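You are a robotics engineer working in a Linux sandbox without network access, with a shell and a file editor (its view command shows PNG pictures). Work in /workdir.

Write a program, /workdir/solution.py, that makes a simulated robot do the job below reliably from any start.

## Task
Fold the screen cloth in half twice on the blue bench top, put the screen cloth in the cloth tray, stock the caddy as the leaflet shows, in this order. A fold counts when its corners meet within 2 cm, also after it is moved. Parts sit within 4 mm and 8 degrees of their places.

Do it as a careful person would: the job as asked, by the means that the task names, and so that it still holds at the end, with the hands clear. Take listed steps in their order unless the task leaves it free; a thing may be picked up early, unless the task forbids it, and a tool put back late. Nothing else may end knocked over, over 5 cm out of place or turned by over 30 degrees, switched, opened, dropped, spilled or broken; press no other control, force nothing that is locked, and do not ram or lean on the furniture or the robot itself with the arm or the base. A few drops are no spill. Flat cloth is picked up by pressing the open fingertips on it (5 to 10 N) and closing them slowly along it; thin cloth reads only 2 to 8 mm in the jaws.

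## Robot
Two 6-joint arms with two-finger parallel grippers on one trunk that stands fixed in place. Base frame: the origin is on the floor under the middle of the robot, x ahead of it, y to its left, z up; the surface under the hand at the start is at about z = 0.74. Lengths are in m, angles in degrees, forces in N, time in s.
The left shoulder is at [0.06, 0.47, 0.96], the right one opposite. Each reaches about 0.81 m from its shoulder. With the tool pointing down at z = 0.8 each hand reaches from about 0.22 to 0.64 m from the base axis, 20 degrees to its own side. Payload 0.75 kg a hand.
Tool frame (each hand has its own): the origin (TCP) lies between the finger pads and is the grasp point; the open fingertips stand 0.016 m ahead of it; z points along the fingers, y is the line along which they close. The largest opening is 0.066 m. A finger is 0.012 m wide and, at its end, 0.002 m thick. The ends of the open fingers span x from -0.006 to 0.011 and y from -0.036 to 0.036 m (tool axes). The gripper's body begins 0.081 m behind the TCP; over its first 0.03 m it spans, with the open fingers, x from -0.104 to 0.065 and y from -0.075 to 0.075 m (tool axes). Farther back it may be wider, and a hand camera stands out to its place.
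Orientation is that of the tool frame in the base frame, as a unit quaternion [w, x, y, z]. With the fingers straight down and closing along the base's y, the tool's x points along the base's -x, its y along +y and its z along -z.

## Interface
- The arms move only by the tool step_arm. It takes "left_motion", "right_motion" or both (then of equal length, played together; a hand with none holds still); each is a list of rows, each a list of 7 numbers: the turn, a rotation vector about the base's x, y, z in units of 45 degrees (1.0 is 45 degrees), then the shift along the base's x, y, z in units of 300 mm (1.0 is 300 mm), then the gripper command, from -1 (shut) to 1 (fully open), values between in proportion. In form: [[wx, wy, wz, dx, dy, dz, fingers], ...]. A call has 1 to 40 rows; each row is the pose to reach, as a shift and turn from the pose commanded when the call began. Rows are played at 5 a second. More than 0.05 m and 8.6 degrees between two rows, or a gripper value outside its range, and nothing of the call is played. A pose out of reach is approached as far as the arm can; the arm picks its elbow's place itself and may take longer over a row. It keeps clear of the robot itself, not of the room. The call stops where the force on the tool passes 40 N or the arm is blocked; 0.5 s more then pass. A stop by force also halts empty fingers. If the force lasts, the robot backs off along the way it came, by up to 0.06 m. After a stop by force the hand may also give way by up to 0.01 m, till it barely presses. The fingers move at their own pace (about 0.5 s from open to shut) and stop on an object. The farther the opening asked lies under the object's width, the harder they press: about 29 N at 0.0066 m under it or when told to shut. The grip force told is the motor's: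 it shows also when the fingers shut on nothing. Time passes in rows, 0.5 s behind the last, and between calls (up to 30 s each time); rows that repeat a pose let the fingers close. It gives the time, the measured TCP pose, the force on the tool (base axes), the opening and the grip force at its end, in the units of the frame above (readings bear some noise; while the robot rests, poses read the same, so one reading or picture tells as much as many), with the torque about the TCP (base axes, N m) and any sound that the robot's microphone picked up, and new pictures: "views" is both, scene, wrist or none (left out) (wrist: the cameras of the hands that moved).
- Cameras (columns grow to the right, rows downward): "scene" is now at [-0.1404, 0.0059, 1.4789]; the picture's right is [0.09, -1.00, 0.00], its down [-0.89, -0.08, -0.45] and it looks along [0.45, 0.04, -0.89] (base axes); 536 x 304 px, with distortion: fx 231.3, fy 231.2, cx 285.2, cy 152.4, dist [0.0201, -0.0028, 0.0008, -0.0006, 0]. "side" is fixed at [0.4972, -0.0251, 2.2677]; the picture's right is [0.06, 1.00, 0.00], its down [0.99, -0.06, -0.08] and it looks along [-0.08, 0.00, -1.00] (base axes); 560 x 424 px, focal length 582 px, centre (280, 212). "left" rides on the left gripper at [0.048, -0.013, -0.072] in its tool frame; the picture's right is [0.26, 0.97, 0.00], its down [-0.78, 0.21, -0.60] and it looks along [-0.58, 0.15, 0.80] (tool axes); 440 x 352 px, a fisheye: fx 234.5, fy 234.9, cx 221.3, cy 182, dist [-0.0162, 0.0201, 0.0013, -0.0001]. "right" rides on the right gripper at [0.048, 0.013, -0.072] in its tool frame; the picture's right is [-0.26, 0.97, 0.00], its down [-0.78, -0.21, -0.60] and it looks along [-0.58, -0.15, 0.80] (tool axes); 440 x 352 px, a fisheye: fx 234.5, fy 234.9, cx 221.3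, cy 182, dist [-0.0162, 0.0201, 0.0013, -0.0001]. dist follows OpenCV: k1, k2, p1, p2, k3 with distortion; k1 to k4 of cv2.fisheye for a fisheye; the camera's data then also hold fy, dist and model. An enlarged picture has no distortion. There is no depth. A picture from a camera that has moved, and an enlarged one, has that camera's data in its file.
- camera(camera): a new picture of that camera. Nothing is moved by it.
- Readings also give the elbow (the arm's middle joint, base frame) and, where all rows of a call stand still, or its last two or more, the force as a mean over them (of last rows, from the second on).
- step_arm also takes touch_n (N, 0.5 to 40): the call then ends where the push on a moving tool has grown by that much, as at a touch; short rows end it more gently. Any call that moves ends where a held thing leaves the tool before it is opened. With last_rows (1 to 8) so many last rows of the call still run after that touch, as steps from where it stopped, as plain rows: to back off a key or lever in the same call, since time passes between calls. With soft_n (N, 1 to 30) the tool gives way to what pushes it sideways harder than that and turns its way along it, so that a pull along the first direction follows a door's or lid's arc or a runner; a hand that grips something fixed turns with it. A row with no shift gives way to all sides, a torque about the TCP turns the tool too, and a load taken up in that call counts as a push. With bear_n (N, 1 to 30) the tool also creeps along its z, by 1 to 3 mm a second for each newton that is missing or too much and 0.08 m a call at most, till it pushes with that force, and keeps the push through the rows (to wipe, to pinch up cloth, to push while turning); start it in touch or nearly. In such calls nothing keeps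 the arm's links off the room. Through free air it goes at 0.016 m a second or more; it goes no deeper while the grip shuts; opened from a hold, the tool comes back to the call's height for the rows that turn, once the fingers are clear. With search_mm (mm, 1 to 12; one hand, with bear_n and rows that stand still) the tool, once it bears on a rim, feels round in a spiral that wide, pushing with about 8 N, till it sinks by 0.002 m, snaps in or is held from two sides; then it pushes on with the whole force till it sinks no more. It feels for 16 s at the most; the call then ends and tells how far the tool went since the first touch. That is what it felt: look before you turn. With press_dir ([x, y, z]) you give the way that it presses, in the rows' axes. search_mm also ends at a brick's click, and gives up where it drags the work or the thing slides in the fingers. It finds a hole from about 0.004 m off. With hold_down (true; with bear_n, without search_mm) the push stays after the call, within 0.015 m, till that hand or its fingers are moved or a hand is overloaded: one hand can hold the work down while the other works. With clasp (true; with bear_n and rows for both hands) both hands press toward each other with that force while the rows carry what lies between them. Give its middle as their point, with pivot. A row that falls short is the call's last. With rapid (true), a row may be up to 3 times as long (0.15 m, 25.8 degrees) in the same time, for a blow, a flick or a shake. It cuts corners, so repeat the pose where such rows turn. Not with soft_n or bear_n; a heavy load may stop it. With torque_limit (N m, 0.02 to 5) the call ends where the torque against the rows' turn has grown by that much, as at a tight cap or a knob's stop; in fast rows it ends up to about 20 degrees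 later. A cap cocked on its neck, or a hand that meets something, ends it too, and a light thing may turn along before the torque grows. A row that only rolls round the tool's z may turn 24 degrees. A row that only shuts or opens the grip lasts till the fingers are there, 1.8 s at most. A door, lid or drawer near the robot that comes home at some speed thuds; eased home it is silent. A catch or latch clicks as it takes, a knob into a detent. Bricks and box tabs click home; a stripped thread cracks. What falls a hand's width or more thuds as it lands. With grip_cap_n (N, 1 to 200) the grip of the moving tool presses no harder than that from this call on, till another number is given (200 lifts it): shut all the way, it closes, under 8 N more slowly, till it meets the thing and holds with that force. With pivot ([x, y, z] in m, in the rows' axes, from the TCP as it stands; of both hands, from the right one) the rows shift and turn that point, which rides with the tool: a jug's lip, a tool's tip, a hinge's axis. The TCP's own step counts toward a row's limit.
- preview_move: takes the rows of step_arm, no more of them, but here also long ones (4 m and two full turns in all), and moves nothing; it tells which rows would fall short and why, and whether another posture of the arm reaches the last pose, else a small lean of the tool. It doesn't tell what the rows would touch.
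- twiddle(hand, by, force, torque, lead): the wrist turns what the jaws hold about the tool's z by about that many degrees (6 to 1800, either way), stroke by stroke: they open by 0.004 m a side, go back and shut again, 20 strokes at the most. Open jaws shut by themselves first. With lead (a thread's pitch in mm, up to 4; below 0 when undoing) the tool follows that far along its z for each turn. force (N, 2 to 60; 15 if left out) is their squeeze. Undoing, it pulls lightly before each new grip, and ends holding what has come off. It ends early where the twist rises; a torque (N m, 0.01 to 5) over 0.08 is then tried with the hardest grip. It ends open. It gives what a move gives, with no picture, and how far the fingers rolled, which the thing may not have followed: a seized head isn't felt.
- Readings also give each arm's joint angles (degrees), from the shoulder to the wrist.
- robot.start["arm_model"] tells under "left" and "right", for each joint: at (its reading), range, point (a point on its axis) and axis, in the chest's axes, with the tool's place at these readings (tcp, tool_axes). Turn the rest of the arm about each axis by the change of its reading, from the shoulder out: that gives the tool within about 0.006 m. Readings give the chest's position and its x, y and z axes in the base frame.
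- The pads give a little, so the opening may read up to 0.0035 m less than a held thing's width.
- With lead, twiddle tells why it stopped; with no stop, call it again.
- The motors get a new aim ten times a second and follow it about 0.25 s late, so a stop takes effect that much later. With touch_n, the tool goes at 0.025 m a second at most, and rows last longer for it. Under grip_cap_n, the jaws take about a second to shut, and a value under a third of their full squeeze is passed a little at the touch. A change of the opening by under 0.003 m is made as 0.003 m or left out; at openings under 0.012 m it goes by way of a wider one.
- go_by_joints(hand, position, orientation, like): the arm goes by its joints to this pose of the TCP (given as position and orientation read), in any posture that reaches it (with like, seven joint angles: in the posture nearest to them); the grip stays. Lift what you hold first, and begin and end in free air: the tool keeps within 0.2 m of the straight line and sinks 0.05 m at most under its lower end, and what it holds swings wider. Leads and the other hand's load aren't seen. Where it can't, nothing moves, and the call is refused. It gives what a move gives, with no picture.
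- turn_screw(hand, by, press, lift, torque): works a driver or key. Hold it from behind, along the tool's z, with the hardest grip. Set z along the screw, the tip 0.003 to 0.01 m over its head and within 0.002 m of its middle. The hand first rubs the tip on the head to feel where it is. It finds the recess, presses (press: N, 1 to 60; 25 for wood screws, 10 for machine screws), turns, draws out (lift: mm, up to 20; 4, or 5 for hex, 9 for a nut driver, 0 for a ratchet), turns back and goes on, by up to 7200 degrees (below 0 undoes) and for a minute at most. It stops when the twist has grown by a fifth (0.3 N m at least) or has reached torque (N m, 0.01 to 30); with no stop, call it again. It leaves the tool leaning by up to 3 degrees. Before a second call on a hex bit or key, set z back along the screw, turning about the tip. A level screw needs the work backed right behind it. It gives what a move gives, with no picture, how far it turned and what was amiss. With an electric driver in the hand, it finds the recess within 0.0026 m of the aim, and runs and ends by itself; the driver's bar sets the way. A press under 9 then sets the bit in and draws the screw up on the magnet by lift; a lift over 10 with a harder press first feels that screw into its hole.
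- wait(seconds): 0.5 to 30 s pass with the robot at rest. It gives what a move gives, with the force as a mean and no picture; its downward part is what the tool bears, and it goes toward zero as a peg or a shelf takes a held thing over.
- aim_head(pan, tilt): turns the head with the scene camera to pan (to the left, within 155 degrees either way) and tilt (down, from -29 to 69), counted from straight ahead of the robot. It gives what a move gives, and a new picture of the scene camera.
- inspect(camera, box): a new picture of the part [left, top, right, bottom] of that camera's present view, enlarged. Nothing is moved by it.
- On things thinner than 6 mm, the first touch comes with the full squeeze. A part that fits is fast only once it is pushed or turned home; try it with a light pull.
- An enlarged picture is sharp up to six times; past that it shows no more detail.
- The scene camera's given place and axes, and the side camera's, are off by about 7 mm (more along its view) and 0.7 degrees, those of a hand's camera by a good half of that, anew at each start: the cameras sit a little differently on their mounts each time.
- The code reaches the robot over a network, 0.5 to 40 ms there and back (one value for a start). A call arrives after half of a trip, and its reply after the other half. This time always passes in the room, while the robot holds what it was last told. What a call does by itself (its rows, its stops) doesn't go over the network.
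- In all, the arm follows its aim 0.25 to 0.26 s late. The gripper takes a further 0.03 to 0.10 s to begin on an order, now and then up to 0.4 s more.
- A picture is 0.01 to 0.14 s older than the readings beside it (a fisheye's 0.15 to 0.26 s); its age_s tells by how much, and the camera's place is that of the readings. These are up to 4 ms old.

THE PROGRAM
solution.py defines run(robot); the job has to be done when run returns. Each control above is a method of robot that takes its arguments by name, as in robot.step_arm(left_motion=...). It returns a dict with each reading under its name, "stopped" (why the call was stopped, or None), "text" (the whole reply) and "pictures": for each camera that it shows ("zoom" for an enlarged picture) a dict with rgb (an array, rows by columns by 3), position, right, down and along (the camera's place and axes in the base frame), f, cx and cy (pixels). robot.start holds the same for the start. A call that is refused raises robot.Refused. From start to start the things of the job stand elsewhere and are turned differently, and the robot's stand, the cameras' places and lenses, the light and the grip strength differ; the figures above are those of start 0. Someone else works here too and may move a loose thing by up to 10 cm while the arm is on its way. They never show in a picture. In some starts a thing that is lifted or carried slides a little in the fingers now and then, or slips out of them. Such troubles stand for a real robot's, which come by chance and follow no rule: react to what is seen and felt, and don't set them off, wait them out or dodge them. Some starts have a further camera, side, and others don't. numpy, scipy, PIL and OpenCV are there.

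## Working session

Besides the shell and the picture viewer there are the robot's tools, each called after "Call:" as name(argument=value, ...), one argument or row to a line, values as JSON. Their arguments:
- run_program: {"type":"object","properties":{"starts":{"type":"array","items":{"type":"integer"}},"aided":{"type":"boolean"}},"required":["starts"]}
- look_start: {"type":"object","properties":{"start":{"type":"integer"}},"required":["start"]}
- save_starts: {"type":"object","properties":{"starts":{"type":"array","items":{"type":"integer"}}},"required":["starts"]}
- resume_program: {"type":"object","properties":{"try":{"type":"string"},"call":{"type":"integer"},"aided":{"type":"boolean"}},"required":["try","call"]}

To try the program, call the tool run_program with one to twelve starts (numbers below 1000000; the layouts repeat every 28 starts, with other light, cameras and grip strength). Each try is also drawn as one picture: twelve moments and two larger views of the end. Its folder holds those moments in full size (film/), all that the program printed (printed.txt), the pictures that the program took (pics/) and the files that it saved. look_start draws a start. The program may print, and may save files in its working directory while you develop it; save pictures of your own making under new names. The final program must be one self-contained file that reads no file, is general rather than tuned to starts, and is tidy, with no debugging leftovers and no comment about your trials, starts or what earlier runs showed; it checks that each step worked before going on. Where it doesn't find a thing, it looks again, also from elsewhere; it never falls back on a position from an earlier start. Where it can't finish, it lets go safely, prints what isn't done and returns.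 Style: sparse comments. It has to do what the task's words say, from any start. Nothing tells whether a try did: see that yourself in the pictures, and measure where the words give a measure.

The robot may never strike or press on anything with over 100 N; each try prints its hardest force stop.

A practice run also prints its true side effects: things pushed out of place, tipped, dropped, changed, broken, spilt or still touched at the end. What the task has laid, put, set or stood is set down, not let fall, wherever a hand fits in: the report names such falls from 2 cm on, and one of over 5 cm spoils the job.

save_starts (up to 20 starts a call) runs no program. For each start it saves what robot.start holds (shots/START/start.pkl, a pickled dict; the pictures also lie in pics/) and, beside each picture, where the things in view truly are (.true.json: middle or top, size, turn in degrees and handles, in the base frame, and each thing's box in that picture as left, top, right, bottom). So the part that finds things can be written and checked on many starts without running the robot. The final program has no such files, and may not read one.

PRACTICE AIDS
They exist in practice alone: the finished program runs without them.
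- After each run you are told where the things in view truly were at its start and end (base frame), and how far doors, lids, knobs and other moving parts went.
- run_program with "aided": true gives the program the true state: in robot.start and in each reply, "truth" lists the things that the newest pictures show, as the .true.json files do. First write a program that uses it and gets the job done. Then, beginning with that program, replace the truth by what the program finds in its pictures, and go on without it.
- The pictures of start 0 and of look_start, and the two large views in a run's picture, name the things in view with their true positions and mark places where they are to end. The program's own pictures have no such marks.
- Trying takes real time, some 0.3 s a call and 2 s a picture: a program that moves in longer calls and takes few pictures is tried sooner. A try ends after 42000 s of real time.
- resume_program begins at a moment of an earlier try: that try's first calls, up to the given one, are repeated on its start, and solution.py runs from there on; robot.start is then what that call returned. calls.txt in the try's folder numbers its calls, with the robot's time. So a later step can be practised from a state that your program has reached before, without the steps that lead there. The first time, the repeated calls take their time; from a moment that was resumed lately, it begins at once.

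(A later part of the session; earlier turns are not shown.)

```bash
cd /workdir && sed -n 1200,1824p solution.py | cut -c1-200 | head -c 29500
```

```text
        if np.sort(shares)[-2] < 0.2 and shares[PARTS.index(self.part)] < 0.45:
            return None
        angle, shift = rigid_fit(np.array([part.hole for part in PARTS]), holes[:, :2])
        self.bench.caddy = np.r_[shift, angle]
        return holes[PARTS.index(self.part)]

    def enter(self, hole, like):
        """Lines the part up and lowers it into its hole; False if something was amiss."""
        rig = self.rig
        go(rig, {"right": [self.upright(hole + UP * height, like) for height in (max(0.03, rig.pose("right")[2] - like[2] - 0.045), 0.01)]}, pace=0.015)
        for height in (0.007, 0.006, None):
            view = self.look()
            hole = self.see_hole(view, (0.004, 0.002, 0.0015))
            if hole is None or self.has_slid(view):
                return False
            off = view.tool[0] + view.tool[1] @ self.foot - hole
            if norm(off[:2]) < 0.001 or height is None:
                break
            go(rig, {"right": self.upright(hole + UP * height, like)}, pace=0.015)
        for depth, short, pace in ((0.006, 0.0025, 0.004), (0.0225, 0.0065, 0.006)):
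            pose = self.upright(hole - UP * depth, like)
            arrived = rig.move({"right": pose}, pace=pace) and rig.pose("right")[2] < pose[2] + short
            if not arrived or depth < 0.01 and self.has_slid(self.look()):
                return False
        return True

    def insert(self):
        rig, bench, part = self.rig, self.bench, self.part
        self.pick(bench.hole(part))
        for _ in range(5):
            like, view = self.bring(bench.hole(part))
            hole = self.see_hole(view, (0.008, 0.004, 0.002, 0.0015))
            if hole is None:
                bench.survey(part)
            elif self.enter(hole, like):
                self.foot = None
                release(rig, part.opening(0.008))
                view = rig.wrist("right")
                self.see_hole(view, (0.004, 0.002, 0.0015))
                if part.evidence([view], bench.hole(part)) < 0.18:
                    raise Failed(f"the {part.name} does not sit in its hole")
                return bench.seated.append(part)
        raise Failed(f"the {part.name} does not go into its hole")

    def set_down(self, spot):
        pose = self.upright(spot, self.bring(spot)[0])
        go(self.rig, {"right": [raised(pose, 0.03), raised(pose, 0.006)]}, pace=0.015)
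        self.rig.press({"right": pose}, 3)
        self.foot, self.bench.parts[self.part] = None, spot
        release(self.rig, self.part.opening(0.012))

    def set_aside(self, needed):
        spot = free_spot(self.bench, self.part, self.bench.parts.get(self.part, PARK["right"][:3]), needed)
        self.pick(spot)
        self.set_down(spot)

    def persist(self, work, *details):
        """Does the work; where it goes wrong, the hand is freed and it begins again with a new look."""
        for last in (False, False, False, True):
            try:
                return work(self, *details)
            except Failed as trouble:
                if self.holds():
                    self.set_down(free_spot(self.bench, self.part, self.rig.pose("right")[:3]))
                self.foot = None
                release(self.rig, self.part.opening(0.018))
                if last:
                    raise trouble
                self.bench.survey()


HALF = CLOTH_SIDE / 2
EASY_REACH = 0.582
SPAN = CLOTH_SIDE - 0.036
LAYING = np.array([[0.112, 0.175], [0.106, 0.150], [0.08, 0.125], [-0.005, 0.068], [-0.045, 0.036], [-0.06, 0.03]])
CREEP = 0.00013  # A pressed hand slides outward, by this much for each degree of incline.
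TRAY_FLOOR = 0.004
U, V = np.eye(2)


def tip_of(pose):
    return pose[:3] + axes(pose) @ [PAD_X, 0, TIP]


def incline(pose):
    return np.degrees(np.arccos(-axes(pose)[2, 2]))


def fingers_at(arm, xy, z, heading, tilt=0.0, lean=0.0, level=0.0):
    """The pose with the fingertips at a point, z over the bench; lean tips the wrist leftward.

    For more reach it is tilted by up to level degrees more, then inclined toward the shoulder.
    """
    inward = -toward(arm.outward(xy))
    way = -np.sign(inward @ toward(heading))
    for more in np.arange(0, 60, 1.5):
        R = axes([0, 0, 0, heading, tilt + way * min(more, level), 0])
        R = turn(at(left_of(inward) * np.radians(max(0, more - level)), 0)) @ turn(at(toward(heading) * -np.radians(lean), 0)) @ R
        tcp = at(xy, BENCH + z + 0.005 * abs(R[2, 0])) - R @ [PAD_X, 0, TIP]
        if norm(tcp - R[:, 2] * arm.hand_length - arm.shoulder) < EASY_REACH:
            break
    return pose_of(tcp, R)


def hanging(rig, frame, t, z, span=SPAN):
    """Both hands at the ends of the cloth's middle line, which runs along u."""
    return {hand: fingers_at(rig.arms[hand], frame.xy(side * span / 2, t), z, frame.angle + 90 + 90 * side,
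                             level=45 if z < 0.04 and frame.angle > 45 else 18 * (side > 0)) for hand, side in zip(HANDS, (1, -1))}


def closed_corner(rig, frame, s, t, z):
    return fingers_at(rig.arms["right"], frame.xy(s, t), z, frame.angle, lean=-26)


def open_corner(rig, frame, s, t, z, lean=0.0):
    return fingers_at(rig.arms["left"], frame.xy(s, t), z, frame.angle - 90, 22, lean, 18)


def across(rig, frame, s, t, z, lean=0.0):
    return fingers_at(rig.arms["left"], frame.xy(s, t), z, frame.angle + 90, 0, -lean, 35)


def overhead(rig, frame, s, t, z):
    """The left hand over a point, with its camera on one of the packet's open sides."""
    arm, xy = rig.arms["left"], frame.xy(s, t)
    return fingers_at(arm, xy, z, min(frame.angle - np.array([90, 180]), key=lambda heading: abs(wrap(heading - arm.outward(xy)))))


def together(rig, stations, gaps=None, **options):
    return rig.move({hand: [station[hand] for station in stations] for hand in stations[0]}, gaps, **options)


def strip_work(rig, frame):
    """The hands' poses in making a strip and folding it: hand, opening, the incline that does no harm, poses."""
    lays = [hanging(rig, frame, t, z) for t, z in LAYING[[1, -1]]]
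    return (("left", 0.04, 30, [lay["left"] for lay in lays]), ("right", 0.01, 36, [lay["right"] for lay in lays]),
            ("right", 0.02, 36, [closed_corner(rig, frame, s, -0.06, z) for s, z in ((-0.132, 0.014), (-0.08, 0.06), (0.05, 0.06))]),
            ("right", 0.05, 36, [closed_corner(rig, frame, 0.102, -0.074, 0.037)]),
            ("left", 0.04, 26, [open_corner(rig, frame, s, 0.056, z) for s, z in ((-0.133, 0), (-0.08, 0.06), (0.13, 0))]),
            ("left", 0.04, 10, [across(rig, frame, s, t, 0) for s, t in ((0.15, 0.06), (0.02, 0.01))]))


def strip_points(frame, open_edge=0.075):
    return at(frame.xy(*block([-HALF, -0.08, 0], [HALF, open_edge, 0], 0.02)[:, :2].T), CLOTH_Z)


def strip_merit(rig, frame, solids, edge):
    """The least clearance of cloth and hands, less a toll for long reaches."""
    outline = strip_points(frame)
    room = [clearance(outline, solids) + 0.012, outline[:, 0].min() - edge + 0.015]
    if min(room) < 0.005:
        return min(room) - 1
    toll, work = 0.3 * max(0, -clearance(strip_points(frame, LAYING[0, 0] + 0.02), solids)), strip_work(rig, frame)
    for hand, gap, harmless, poses in work:
        points = swept(hand, poses, gap)
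        room += [clearance(points, solids), 5 * (clearance(points, [TRUNK]) - 0.01)]
        toll += max(0, max(map(incline, poses)) - harmless) ** 2 * 3e-5 + max(0, max(map(rig.arms[hand].stretch, poses)) - EASY_REACH)
    return min(*room, 0.02) - toll - 4e-5 * work[0][3][-1][5] ** 2


def plan_strip(rig, near, solids, edge):
    def merit(place):
        return strip_merit(rig, Frame(place[:2], place[2]), solids, edge)
    places = block([0.4, near[1] - 0.06, 0], [0.49, near[1] + 0.09, 0], 0.03)
    found = [max((place + [0, 0, angle] for place in places), key=merit) for angle in (0, 15)]
    for step in (0.015, 0.008, 0.004):
        changes = block([-1] * 3, [1] * 3, 1) * [step, step, 400 * step]
        found = [max(place + changes, key=merit) for place in found]
    best = max(found, key=merit)
    return Frame(best[:2], best[2]), merit(best)


def middle_line(corners):
    """The line to fold along, u pointing to the left, and its length."""
    left, right = corners[:2].mean(0), corners[2:].mean(0)
    return Frame((left + right) / 2 - 0.001 * left_of(unit(left - right)), bearing(left - right)), norm(left - right)


def slide_caddy(rig, bench, needed, pin):
    """Takes the caddy by the web between two holes and draws it off the needed points, while the left hand pins the cloth."""
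    def room(shift):
        caddy = caddy_at(bench.caddy + [*shift, 0])
        return min([clearance(needed, [caddy])] + [caddy.distance(foot) - part.radius + 0.01 for part, foot in bench.parts.items()])
    if bench.caddy_drawn:
        raise Failed("the cloth is caught under the caddy")
    arm, shift = rig.arms["right"], max(0.025 * toward(np.arange(0, 360, 15)), key=room)
    web = min(bench.caddy[:2] + spun([[-0.088, -0.002], [0.087, -0.002]], bench.caddy[2]), key=lambda xy: norm(needed[:, :2] - xy).min())
    heading = min(bench.caddy[2] + np.array([0, 180]), key=lambda heading: abs(wrap(heading - arm.outward(web))))
    start, end = (fingers_at(arm, xy, CADDY_TOP - BENCH - 0.011, heading) for xy in (web, web + shift))
    go(rig, {"left": raised(pin, 0.12)}, {"left": 0.04})
    touch_down(rig, {"left": pin}, 0.04, 14)
    travel(rig, start, TRAVEL, {"right": 0.06})
    if rig.move({"right": [raised(start, 0.025), start]}, pace=0.01):
        rig.grip({"right": 0.0}, rows=3, rest=2, grip_cap_n=GRIP)
        rig.move({"right": [raised(start, 0.012), raised(end, 0.012)]}, pace=0.004)
        rig.move({"right": raised(end, -0.001)}, pace=0.004)
    bench.caddy_drawn = True
    release(rig, 0.055)
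    park(rig, "left")
    bench.survey()


def make_room(rig, bench, corners):
    """Plans where the strip will lie; None if things stood in the way and had to be set aside."""
    line, length = middle_line(corners)
    pinch = swept("right", [hanging(rig, line, 0, z, length - 0.036)["right"] for z in (0, 0.03, 0.06)], 0.04)
    spread = at(line.xy(*block([-HALF, -HALF, 0], [HALF, HALF, 0], 0.005)[:, :2].T), CLOTH_Z)
    if clearance(np.vstack([pinch, spread]), [caddy_at(bench.caddy)]) < 0.003:
        return slide_caddy(rig, bench, np.vstack([pinch, spread]), hanging(rig, line, 0, 0.001, length - 0.08)["left"])
    blocking = [part for part, foot in bench.parts.items() if clearance(pinch, part.solids(foot)) < 0.009]
    backdrop = [Backdrop(rig.whole)]
    frame, merit = plan_strip(rig, line.origin, bench.solids(blocking) + backdrop, bench.edge)
    if merit < 0.0065:
        frame, merit = plan_strip(rig, line.origin, bench.solids(PARTS) + backdrop, bench.edge)
    needed = np.vstack([pinch, strip_points(frame)] + [swept(hand, poses, gap) for hand, gap, _, poses in strip_work(rig, frame)])
    blocking = [part for part, foot in bench.parts.items() if clearance(needed, part.solids(foot)) < 0.004 or part in blocking]
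    for part in blocking:
        Errand(bench, part).persist(Errand.set_aside, np.vstack([needed, spread]))
    return None if blocking else frame


def rim_in(view, frame, ground=blue, height=0.0):
    points, normals = rim_on_bench(view, *cloth_rim(view, ground), CLOTH_Z + height)
    return frame.local(points), spun(normals, -frame.angle)


def edge_near(rim, place, out, width=0.025):
    """How far the rim that faces the way out lies beyond a place; None if it is not seen."""
    points, normals = rim
    beyond, aside = (points - place) @ out, cross2(points - place, np.array(out))
    good = (normals @ out > 0.75) & (np.abs(aside) < width) & (np.abs(beyond) < 0.05)
    return np.median(beyond[good]) if good.sum() > 5 else None


def corner_near(rim, place, along):
    """The open corner near a place, at the end of the cloth that faces the way along; None if it is not seen."""
    corner = np.array(place, float)
    for _ in range(2):
        end, side = edge_near(rim, corner - 0.022 * V, along, 0.018), edge_near(rim, corner - 0.025 * along, V, 0.02)
        corner += (end or 0) * along + (side or 0) * V
    return None if end is None or side is None else corner


def touch_down(rig, poses, gap, force):
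    go(rig, {hand: [raised(pose, 0.028), raised(pose, 0.008)] for hand, pose in poses.items()}, dict.fromkeys(poses, gap), pace=0.008)
    return rig.press(poses, force)


def pinch_line(rig, line, length, gap=0.04, force=8, slack=0.01):
    """Pinches the cloth near both ends of a line and lifts it a little; gives the span to carry it by."""
    poses, empty = hanging(rig, line, 0, 0.001, length - 0.036), HANDS
    for hand, pose in poses.items():
        pose[:2] -= CREEP * incline(pose) * toward(rig.arms[hand].outward(pose))
    for _ in range(4):
        touch_down(rig, {hand: poses[hand] for hand in empty}, gap, force)
        for hand in empty:
            for rows in (6, 2, 1):
                if rig.gap(hand) > gap / 2:
                    rig.press({hand: poses[hand]}, force - 1)
                if rig.grip({hand: 0.0}, rows=rows, rest=2, grip_cap_n=20):
                    break
        if min(map(rig.gap, HANDS)) > 0.001:
            span = norm(tip_of(rig.pose("left")) - tip_of(rig.pose("right"))) - slack
            together(rig, [hanging(rig, line, 0, z, span + less) for z, less in ((0.005, 0.4 * slack), (0.012, 0), (0.025, 0))], pace=0.008)
            if min(map(rig.gap, HANDS)) > 0.001:
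                return span
            together(rig, [hanging(rig, line, 0, 0.005, span + slack)], pace=0.008)
        empty = [hand for hand in HANDS if rig.gap(hand) <= 0.001]
        go(rig, {hand: raised(poses[hand], 0.02) for hand in empty}, dict.fromkeys(empty, gap), pace=0.008, grip_cap_n=200)
    raise Failed("the cloth could not be pinched")


def take_cloth(rig, bench):
    """Gets hold of the spread cloth by its middle line; gives that line, the span and the place for the strip."""
    for _ in range(5):
        scene = see_cloth(rig)
        frame = make_room(rig, bench, corners_in(rig, scene))
        if frame is None:
            park(rig, "right")
            continue
        line, length = middle_line(corners_in(rig, scene))
        together(rig, [hanging(rig, line, 0, 0.16, CLOTH_SIDE)], dict.fromkeys(HANDS, 0.04), rest=2)
        if not has_moved(rig, scene, rig.zoom(around(line.origin, 0.25))):
            for hand in HANDS:
                match_rim(rig, rig.wrist(hand), scene)
            line, length = middle_line(corners_in(rig, scene))
            together(rig, [hanging(rig, line, 0, z, length - 0.036) for z in (0.12, 0.035)], pace=0.02)
            if not has_moved(rig, scene, rig.zoom(around(line.origin, 0.25))):
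                return line, pinch_line(rig, line, length), frame
        park(rig, *HANDS)
        bench.see_tray()
        bench.survey()
        park(rig, "right")
    raise Failed("the cloth does not stay in its place")


def lay_strip(rig, line, span, frame):
    """Lets the cloth hang in half, turns it and lays it down; the right hand keeps its hold."""
    top, over = LAYING[0, 1], Frame(frame.xy(0, LAYING[0, 0]), frame.angle)
    together(rig, [hanging(rig, line, 0, z, span) for z in (0.045, 0.1, top)], pace=0.015)
    together(rig, [hanging(rig, between(line, over, k), 0, top, span) for k in np.linspace(0.125, 1, 8)], pace=0.02, rest=6)
    stations = [hanging(rig, frame, t, z, span) for t, z in LAYING[1:]]
    t, z = LAYING[-1]
    stations[-1]["right"] = closed_corner(rig, frame, -span / 2, t, z)
    together(rig, stations, pace=0.012)
    rig.grip({"left": 0.03}, rows=2, rest=1, grip_cap_n=200)
    rig.move({"left": raised(rig.pose("left"), 0.04), "right": closed_corner(rig, frame, -span / 2, t, 0.013)}, pace=0.008)
    go(rig, {"left": [hanging(rig, frame, 0.12, 0.15, 0.2)["left"], open_corner(rig, frame, -0.07, 0.17, 0.16)]})


def close_by(rig, way, gap, shift, roll=0.0, lead=0.0, force=20, till=0.0, head_start=0.0):
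    """Closes the left hand while it moves along way, so that its rear finger pushes the cloth's edge."""
    steps = [[0, 0, 0, *at(way * head_start * part, 0), gap] for part in (0.5, 1, 1) if head_start]
    for part in np.r_[np.linspace(0.1, 1, 10), 1, 1]:
        tip, ahead = at(-left_of(way), 0) * roll * part, head_start + shift * part + lead * min(1, 3 * part)
        steps.append([*tip, *(at(way * ahead, 0) + np.cross(np.radians(tip), TIP * UP)), gap + (till - gap) * part])
    if not rig.push({"left": steps}, grip_cap_n=force):
        rig.grip({"left": till}, rest=2)


def straddle(rig, frame, posture, edge, t, out, gap, lean, force, outside=0.005):
    """Sets the left hand down with one finger on the cloth and the other just beyond its end, which faces out along u."""
    s = edge + out * (outside - gap / 2)
    for _ in range(3):
        touch_down(rig, {"left": posture(rig, frame, s, t, 0.002, out * lean)}, gap, force)
        rig.grip({"left": gap}, rest=1)
        pose = rig.pose("left")
        finger = max((frame.local(pose[:3] + axes(pose) @ [0.008, side * rig.gap("left") / 2, TIP]) for side in (-1, 1)), key=lambda at_: out * at_[0])
        beyond = edge_near(rim_in(rig.wrist("left"), frame), finger, out * U, 0.02)
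        if beyond is None or abs(beyond + outside) < 0.0055:
            break
        s += out * (beyond + outside)
        rig.move({"left": raised(pose, 0.025)}, pace=0.012)


def see_near_corner(rig, frame, corner):
    """The strip's near open corner from close by, and how far inside it to pinch, going by the lower layer's corner that juts out."""
    go(rig, {"left": open_corner(rig, frame, corner[0] + 0.015, corner[1] - 0.005, 0.05)}, {"left": 0.04}, rest=2, grip_cap_n=200)
    rim = rim_in(rig.wrist("left"), frame)
    seen = corner_near(rim, corner, -U)
    corner = corner if seen is None else np.array([min(seen[0], corner[0] + 0.001), max(seen[1], corner[1] - 0.0015)])
    lower = max(rim[0][norm(rim[0] - corner) < 0.016] - corner, key=lambda point: point @ [-1, 0.22], default=-0.007 * V)
    return corner, np.clip(0.0097 - lower[1], 0.0135, 0.02)


def pinch_open_corner(rig, frame, end, t, gap, loose=0.013, light=0.005):
    """Pinches both layers at the strip's near end with the left hand, and lifts them; gives the place of the hold.

    The grip is light at first, since a firm one on the bench draws the top layer askew.
    """
    slant = Frame(frame.xy(end, t), frame.angle + 5)
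    straddle(rig, slant, open_corner, 0.0, 0.0, -1, gap, 2.7, 8)
    close_by(rig, slant.u, gap, (gap - loose) / 2 - 0.002, till=loose, head_start=0.006)
    pose = raised(rig.pose("left"), 0.003)
    rig.move({"left": pose}, pace=0.002)
    rig.move({"left": pose + [*0.004 * frame.u, 0, 0, 0, 0]}, {"left": light}, pace=0.002, rest=5, grip_cap_n=4)
    if rig.gap("left") > 0.0083:
        rig.grip({"left": light}, rest=3, grip_cap_n=20)
    if rig.gap("left") > 0.0083:
        rig.grip({"left": rig.gap("left") + 0.006}, rest=1)
        rig.grip({"left": 0.0}, rest=2, grip_cap_n=200)
    s = frame.local(tip_of(rig.pose("left")))[0] - 0.005
    for _ in range(3):
        if rig.move({"left": open_corner(rig, frame, s + 0.014, t, 0.028)}, pace=0.01):
            break
    rig.grip({"left": 0.0}, rest=4, grip_cap_n=20)
    return np.array([s, t])


def at_corners(rig, frame, holds, z):
    return {"left": open_corner(rig, frame, *holds[0], z), "right": closed_corner(rig, frame, *holds[1], z)}


def raise_end(rig, frame, corner):
    """Raises the strip's near end by both corners; gives the open corner and the places of the two holds as they lay."""
    held = np.array([frame.local(tip_of(rig.pose("right")))[0], LAYING[-1, 0]])
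    corner, inset = see_near_corner(rig, frame, corner)
    for gap in (0.04, 0.04, 0.042, 0.04, 0.038, 0.042):
        hold = pinch_open_corner(rig, frame, *corner - inset * V, gap)
        holds = np.array([hold, held + 0.003 * V])
        if 0.0015 < rig.gap("left") < 0.009:
            low, high = (at_corners(rig, frame, holds + s * U, z) for s, z in ((0.014, 0.03), (0.05, 0.06)))
            together(rig, [low, high], pace=0.01, rest=2)
            view, bared = rig.wrist("left"), corner + block([0.04, -0.05, 0], [0.06, -0.025, 0], 0.003)[:, :2]
            left_lying = sample(yellow(view.rgb).astype(np.float32), view.pixel(at(frame.xy(*bared.T), CLOTH_Z))).mean()
            if left_lying < 0.4:
                return corner, holds
            together(rig, [low], pace=0.01)
        rig.move({"left": open_corner(rig, frame, *hold + 0.003 * U, 0.008), "right": closed_corner(rig, frame, *held, 0.013)}, pace=0.008)
        rig.move({"left": open_corner(rig, frame, *hold - 0.012 * U, 0.008)}, {"left": gap}, pace=0.004, grip_cap_n=200)
        corner, _ = see_near_corner(rig, frame, corner)
    raise Failed("the strip's end could not be pinched")


def clings(view):
    """Whether a hand camera shows cloth right beside one of the open pads."""
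    (p, R), cloth = view.tool, yellow(view.rgb).astype(np.float32)
    beside = block([PAD_X, view.gap / 2 - 0.005, 0.002], [PAD_X, view.gap / 2 - 0.002, 0.01], 0.001)
    return any(sample(cloth, view.pixel(p + beside * [1, side, 1] @ R.T)).mean() > 0.5 for side in (-1, 1))


def free_right_hand(rig, frame):
    """Opens it and draws it off the cloth. Cloth that clings to a pad lets go after a light squeeze while it is slack."""
    s, t = frame.local(tip_of(rig.pose("right")))
    rig.move({"right": closed_corner(rig, frame, s, t, 0.028)}, {"right": 0.01}, pace=0.006, grip_cap_n=200)
    for force in (3, 3, 10, 3, 200, 3):
        go(rig, {"right": closed_corner(rig, frame, s, t - 0.012, 0.038)}, {"right": 0.05}, pace=0.006)
        go(rig, {"right": closed_corner(rig, frame, s + 0.012, t - 0.012, 0.065)}, pace=0.012, rest=2)
        if not clings(rig.wrist("right")):
            return
        go(rig, {"right": closed_corner(rig, frame, s + 0.008, t - 0.004, 0.048)}, {"right": 0.024}, pace=0.006)
        for squeeze in (200, force):
            rig.grip({"right": 0.004 * (squeeze != force)}, rest=2, grip_cap_n=squeeze)
            rig.grip({"right": 0.03}, rest=2, grip_cap_n=200)
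    raise Failed("the cloth clings to the right hand")


def let_flap_go(rig, frame):
    """The right hand lets go while the left still holds; then the left unrolls the hem."""
    free_right_hand(rig, frame)
    s, t = frame.local(tip_of(rig.pose("left")))
    for ahead, z, pace in ((0.015, 0.012, 0.004), (0.035, 0.012, 0.006), (0.039, 0.055, 0.015)):
        rig.move({"left": open_corner(rig, frame, s + ahead, t, z)}, {"left": 0.03}, pace=pace, grip_cap_n=200)
    go(rig, {"right": [rig.pose("right") + [*-0.02 * frame.v, 0.07, 0, 0, 0], PARK["right"]]})


def fold_strip(rig, frame):
    """Takes the strip's near end by both corners and lays it on the far end; gives the packet's open corner."""
    rim = rim_in(rig.zoom(around(frame.origin, 0.2)), frame)
    near, far = (corner_near(rim, [way * HALF, 0.07], way * U) for way in (-1, 1))
    if near is None or far is None:
        raise Failed("the folded strip is not to be seen")
    near, holds = raise_end(rig, frame, near)
    length, aside = far[0] - holds[1, 0], far[1] - near[1]
    together(rig, [at_corners(rig, frame, holds + [length - s, aside * share], z)
                   for s, z, share in ((0.19, 0.078, 0.3), (0.153, 0.088, 0.6), (0.115, 0.072, 0.9))], pace=0.012, rest=2)
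    seen = corner_near(rim_in(rig.wrist("left"), frame), far, U)
    if seen is not None:
        far = seen - [0, max(0, seen[1] - far[1] - 0.003) / 2]
    hem = 0.0315 if rig.gap("left") > 0.0035 else 0.036
    ends = np.c_[far[0] - hem + np.array([0.012, 0]), holds[:, 1] + far[1] - near[1] - 0.002]
    together(rig, [at_corners(rig, frame, ends - s * U, z) for s, z in ((0.06, 0.062), (0.03, 0.034), (0.015, 0.015))], pace=0.012)
    rig.move({"left": open_corner(rig, frame, far[0] - hem, ends[0, 1], 0.012)}, pace=0.004)
    let_flap_go(rig, frame)
    return far


def flatten(rig, frame, floor, corner, sweep=0.0):
    """Presses down a corner that curls up, after a low sweep toward it."""
    def finger(back, height):
        return overhead(rig, frame, *(corner - 0.004 - back * np.array([1, 0.4])), floor + height)
    go(rig, {"left": finger(sweep, 0.05)}, {"left": 0.0})
    go(rig, {"left": [finger(sweep, 0.028), finger(0.9 * sweep, 0.014), finger(0, 0.011)]}, pace=0.006)
    rig.press({"left": finger(0, 0.005)}, 4)
    go(rig, {"left": raised(rig.pose("left"), 0.04)}, pace=0.012)


def trailing(packet, goal, share):
    """The packet's frame on its way to the goal, drawn crease first, so that its open end follows without skidding."""
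    ahead, aside = goal.local(packet.xy(0.074)) - [0.074, 0]
    points = np.array([packet.xy(0.074), packet.xy(0.074 - max(0.06, 0.85 * aside)), goal.xy(0.074 + min(ahead, 0.18)), goal.xy(0.074)])
    while len(points) > 2:
        points = points[:-1] + share * np.diff(points, axis=0)
    way = points[0] - points[1]
    return Frame(points[0] - share * way - 0.074 * unit(way), bearing(way))


def take_packet(rig, packet, gap=0.04, t=0.009):
    """Grips the packet by its last crease; False if it is not there."""
    go(rig, {"left": across(rig, packet, -0.064, t, 0.06)}, {"left": gap}, rest=2)
    rim = rim_in(rig.wrist("left"), packet)
    beyond = edge_near(rim, [-0.072, t], -U, 0.02)
    if beyond is None or abs(beyond) > 0.025:
        return False
    straddle(rig, packet, across, -0.072 - beyond, t, -1, gap, 5, 5, 0.009)
    close_by(rig, packet.u, gap, 0.02, 1, 0.006, 10)
    return rig.gap("left") > 0.002


def draw_packet(rig, packet, goal):
    """Draws the held packet to the goal and lets it go; gives its frame as far as it got."""
    hold = packet.local(tip_of(rig.pose("left")))
    frames = [trailing(packet, goal, share) for share in np.linspace(0, 1, 21)]
    gone = np.cumsum(norm(np.diff([f.xy(*hold) for f in frames], axis=0)))
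    heights = np.minimum(np.interp(gone, [0, 0.015, 0.04, 0.1, 0.2], [0.008, 0.025, 0.037, 0.046, 0.052]),
                         np.interp(gone[-1] - gone, [0, 0.04, 0.08], [0.021, 0.043, 0.052]))
    poses = [across(rig, f, hold[0] + 0.4 * max(0, z - 0.02), hold[1], z, min(38, 12 + 1200 * way)) for f, way, z in zip(frames[1:], gone, heights)]
    for stretch in (poses[:9], poses[9:]):
        rig.move({"left": stretch}, pace=0.012)
        if rig.gap("left") < 0.001:
            return min(frames, key=lambda frame: norm(frame.xy(*hold) - tip_of(rig.pose("left"))[:2]))
    rig.grip({"left": 0.02}, rows=2, rest=1, grip_cap_n=200)
    go(rig, {"left": [across(rig, goal, hold[0] - s, hold[1], z, 38) for s, z in ((0.022, 0.028), (0.035, 0.07))]}, {"left": 0.036}, pace=0.008)
    return goal


def put_in_tray(rig, bench, packet):
    """Gives the packet's frame once it is seen to lie in the tray."""
    for _ in range(5):
        park(rig, "left")
        bench.see_tray()
        packet = see_packet(rig, packet)
        if np.abs(bench.tray.local(packet.origin)).max() < 0.04:
            return packet
        go(rig, {"left": across(rig, packet, -0.064, 0.02, 0.15)}, {"left": 0.04}, grip_cap_n=200)
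        if take_packet(rig, packet):
            packet = draw_packet(rig, packet, Frame(bench.tray.xy(0, 0.014), bench.tray.angle - 90))
        else:
            rig.grip({"left": 0.04}, rest=1, grip_cap_n=200)
    raise Failed("the folded cloth could not be brought into the tray")


def layer_corners(view, frame, z, corner, step=0.00025):
    """How far the whole cloth reaches near a corner, and its top layer, which ends at the first sharp line."""
    places = corner + np.stack(np.meshgrid(*[np.arange(-0.05, 0.03, step)] * 2), -1)
    rgb = sample(view.rgb, view.pixel(at(frame.xy(places[..., 0], places[..., 1]), BENCH + z)))
    light, cloth, sharp = np.log(rgb[..., :2].sum(-1) + 20), grown(grown(yellow(blur(rgb, 2)), -2), 2), 0
    for angle in range(0, 180, 12):
        a, b = np.moveaxis(spun(np.stack(np.meshgrid(*[np.arange(-14, 15)] * 2), -1), angle), -1, 0)
        kernel = a * np.exp(-a * a / 3.5 - b * b / 72)
        sharp = np.maximum(sharp, np.abs(cv2.filter2D(light - blur(light, 5), -1, 2 * kernel / np.abs(kernel).sum())))
    if cloth.mean() < 0.03:
        return None
    top = places[grown(largest(grown(cloth & (sharp < max(0.025, 3 * np.median(sharp[cloth]))), -5)), 5)]
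    cloth = places[cloth]
    return cloth[cloth.sum(1) > cloth.sum(1).max() - 0.014].max(0) - 0.001, top[top.sum(1).argmax()] + 0.0025


def see_corners(rig, frame, floor, corner):
    """The packet's open corner and that of its top layer, seen from outside."""
    for _ in range(3):
        s, t = frame.local(frame.xy(*corner + 0.028) + 0.048 * toward(overhead(rig, frame, *corner, 0)[3]))
        go(rig, {"left": overhead(rig, frame, s, t, floor + 0.062)}, {"left": FULL_GAP}, rest=2)
        view = rig.wrist("left")
        pixels = view.pixel(at(frame.xy(*around(corner - 0.01, 0.04)[:, :2].T), BENCH + floor + 0.014)).clip(0, view.size - 1)
        found = layer_corners(rig.wrist("left", np.r_[pixels.min(0), pixels.max(0)]), frame, floor + 0.014, corner)
        if found is not None and np.abs(found[0] - corner).max() < 0.022:
            return found
        corner = corner - 0.03 if found is None else found[0]
    raise Failed("the folded cloth's corner is not to be seen")


def draw_top(rig, frame, floor, corner, top):
    """Pinches the top layer alone at its corner and lays that on the others, following them as
```

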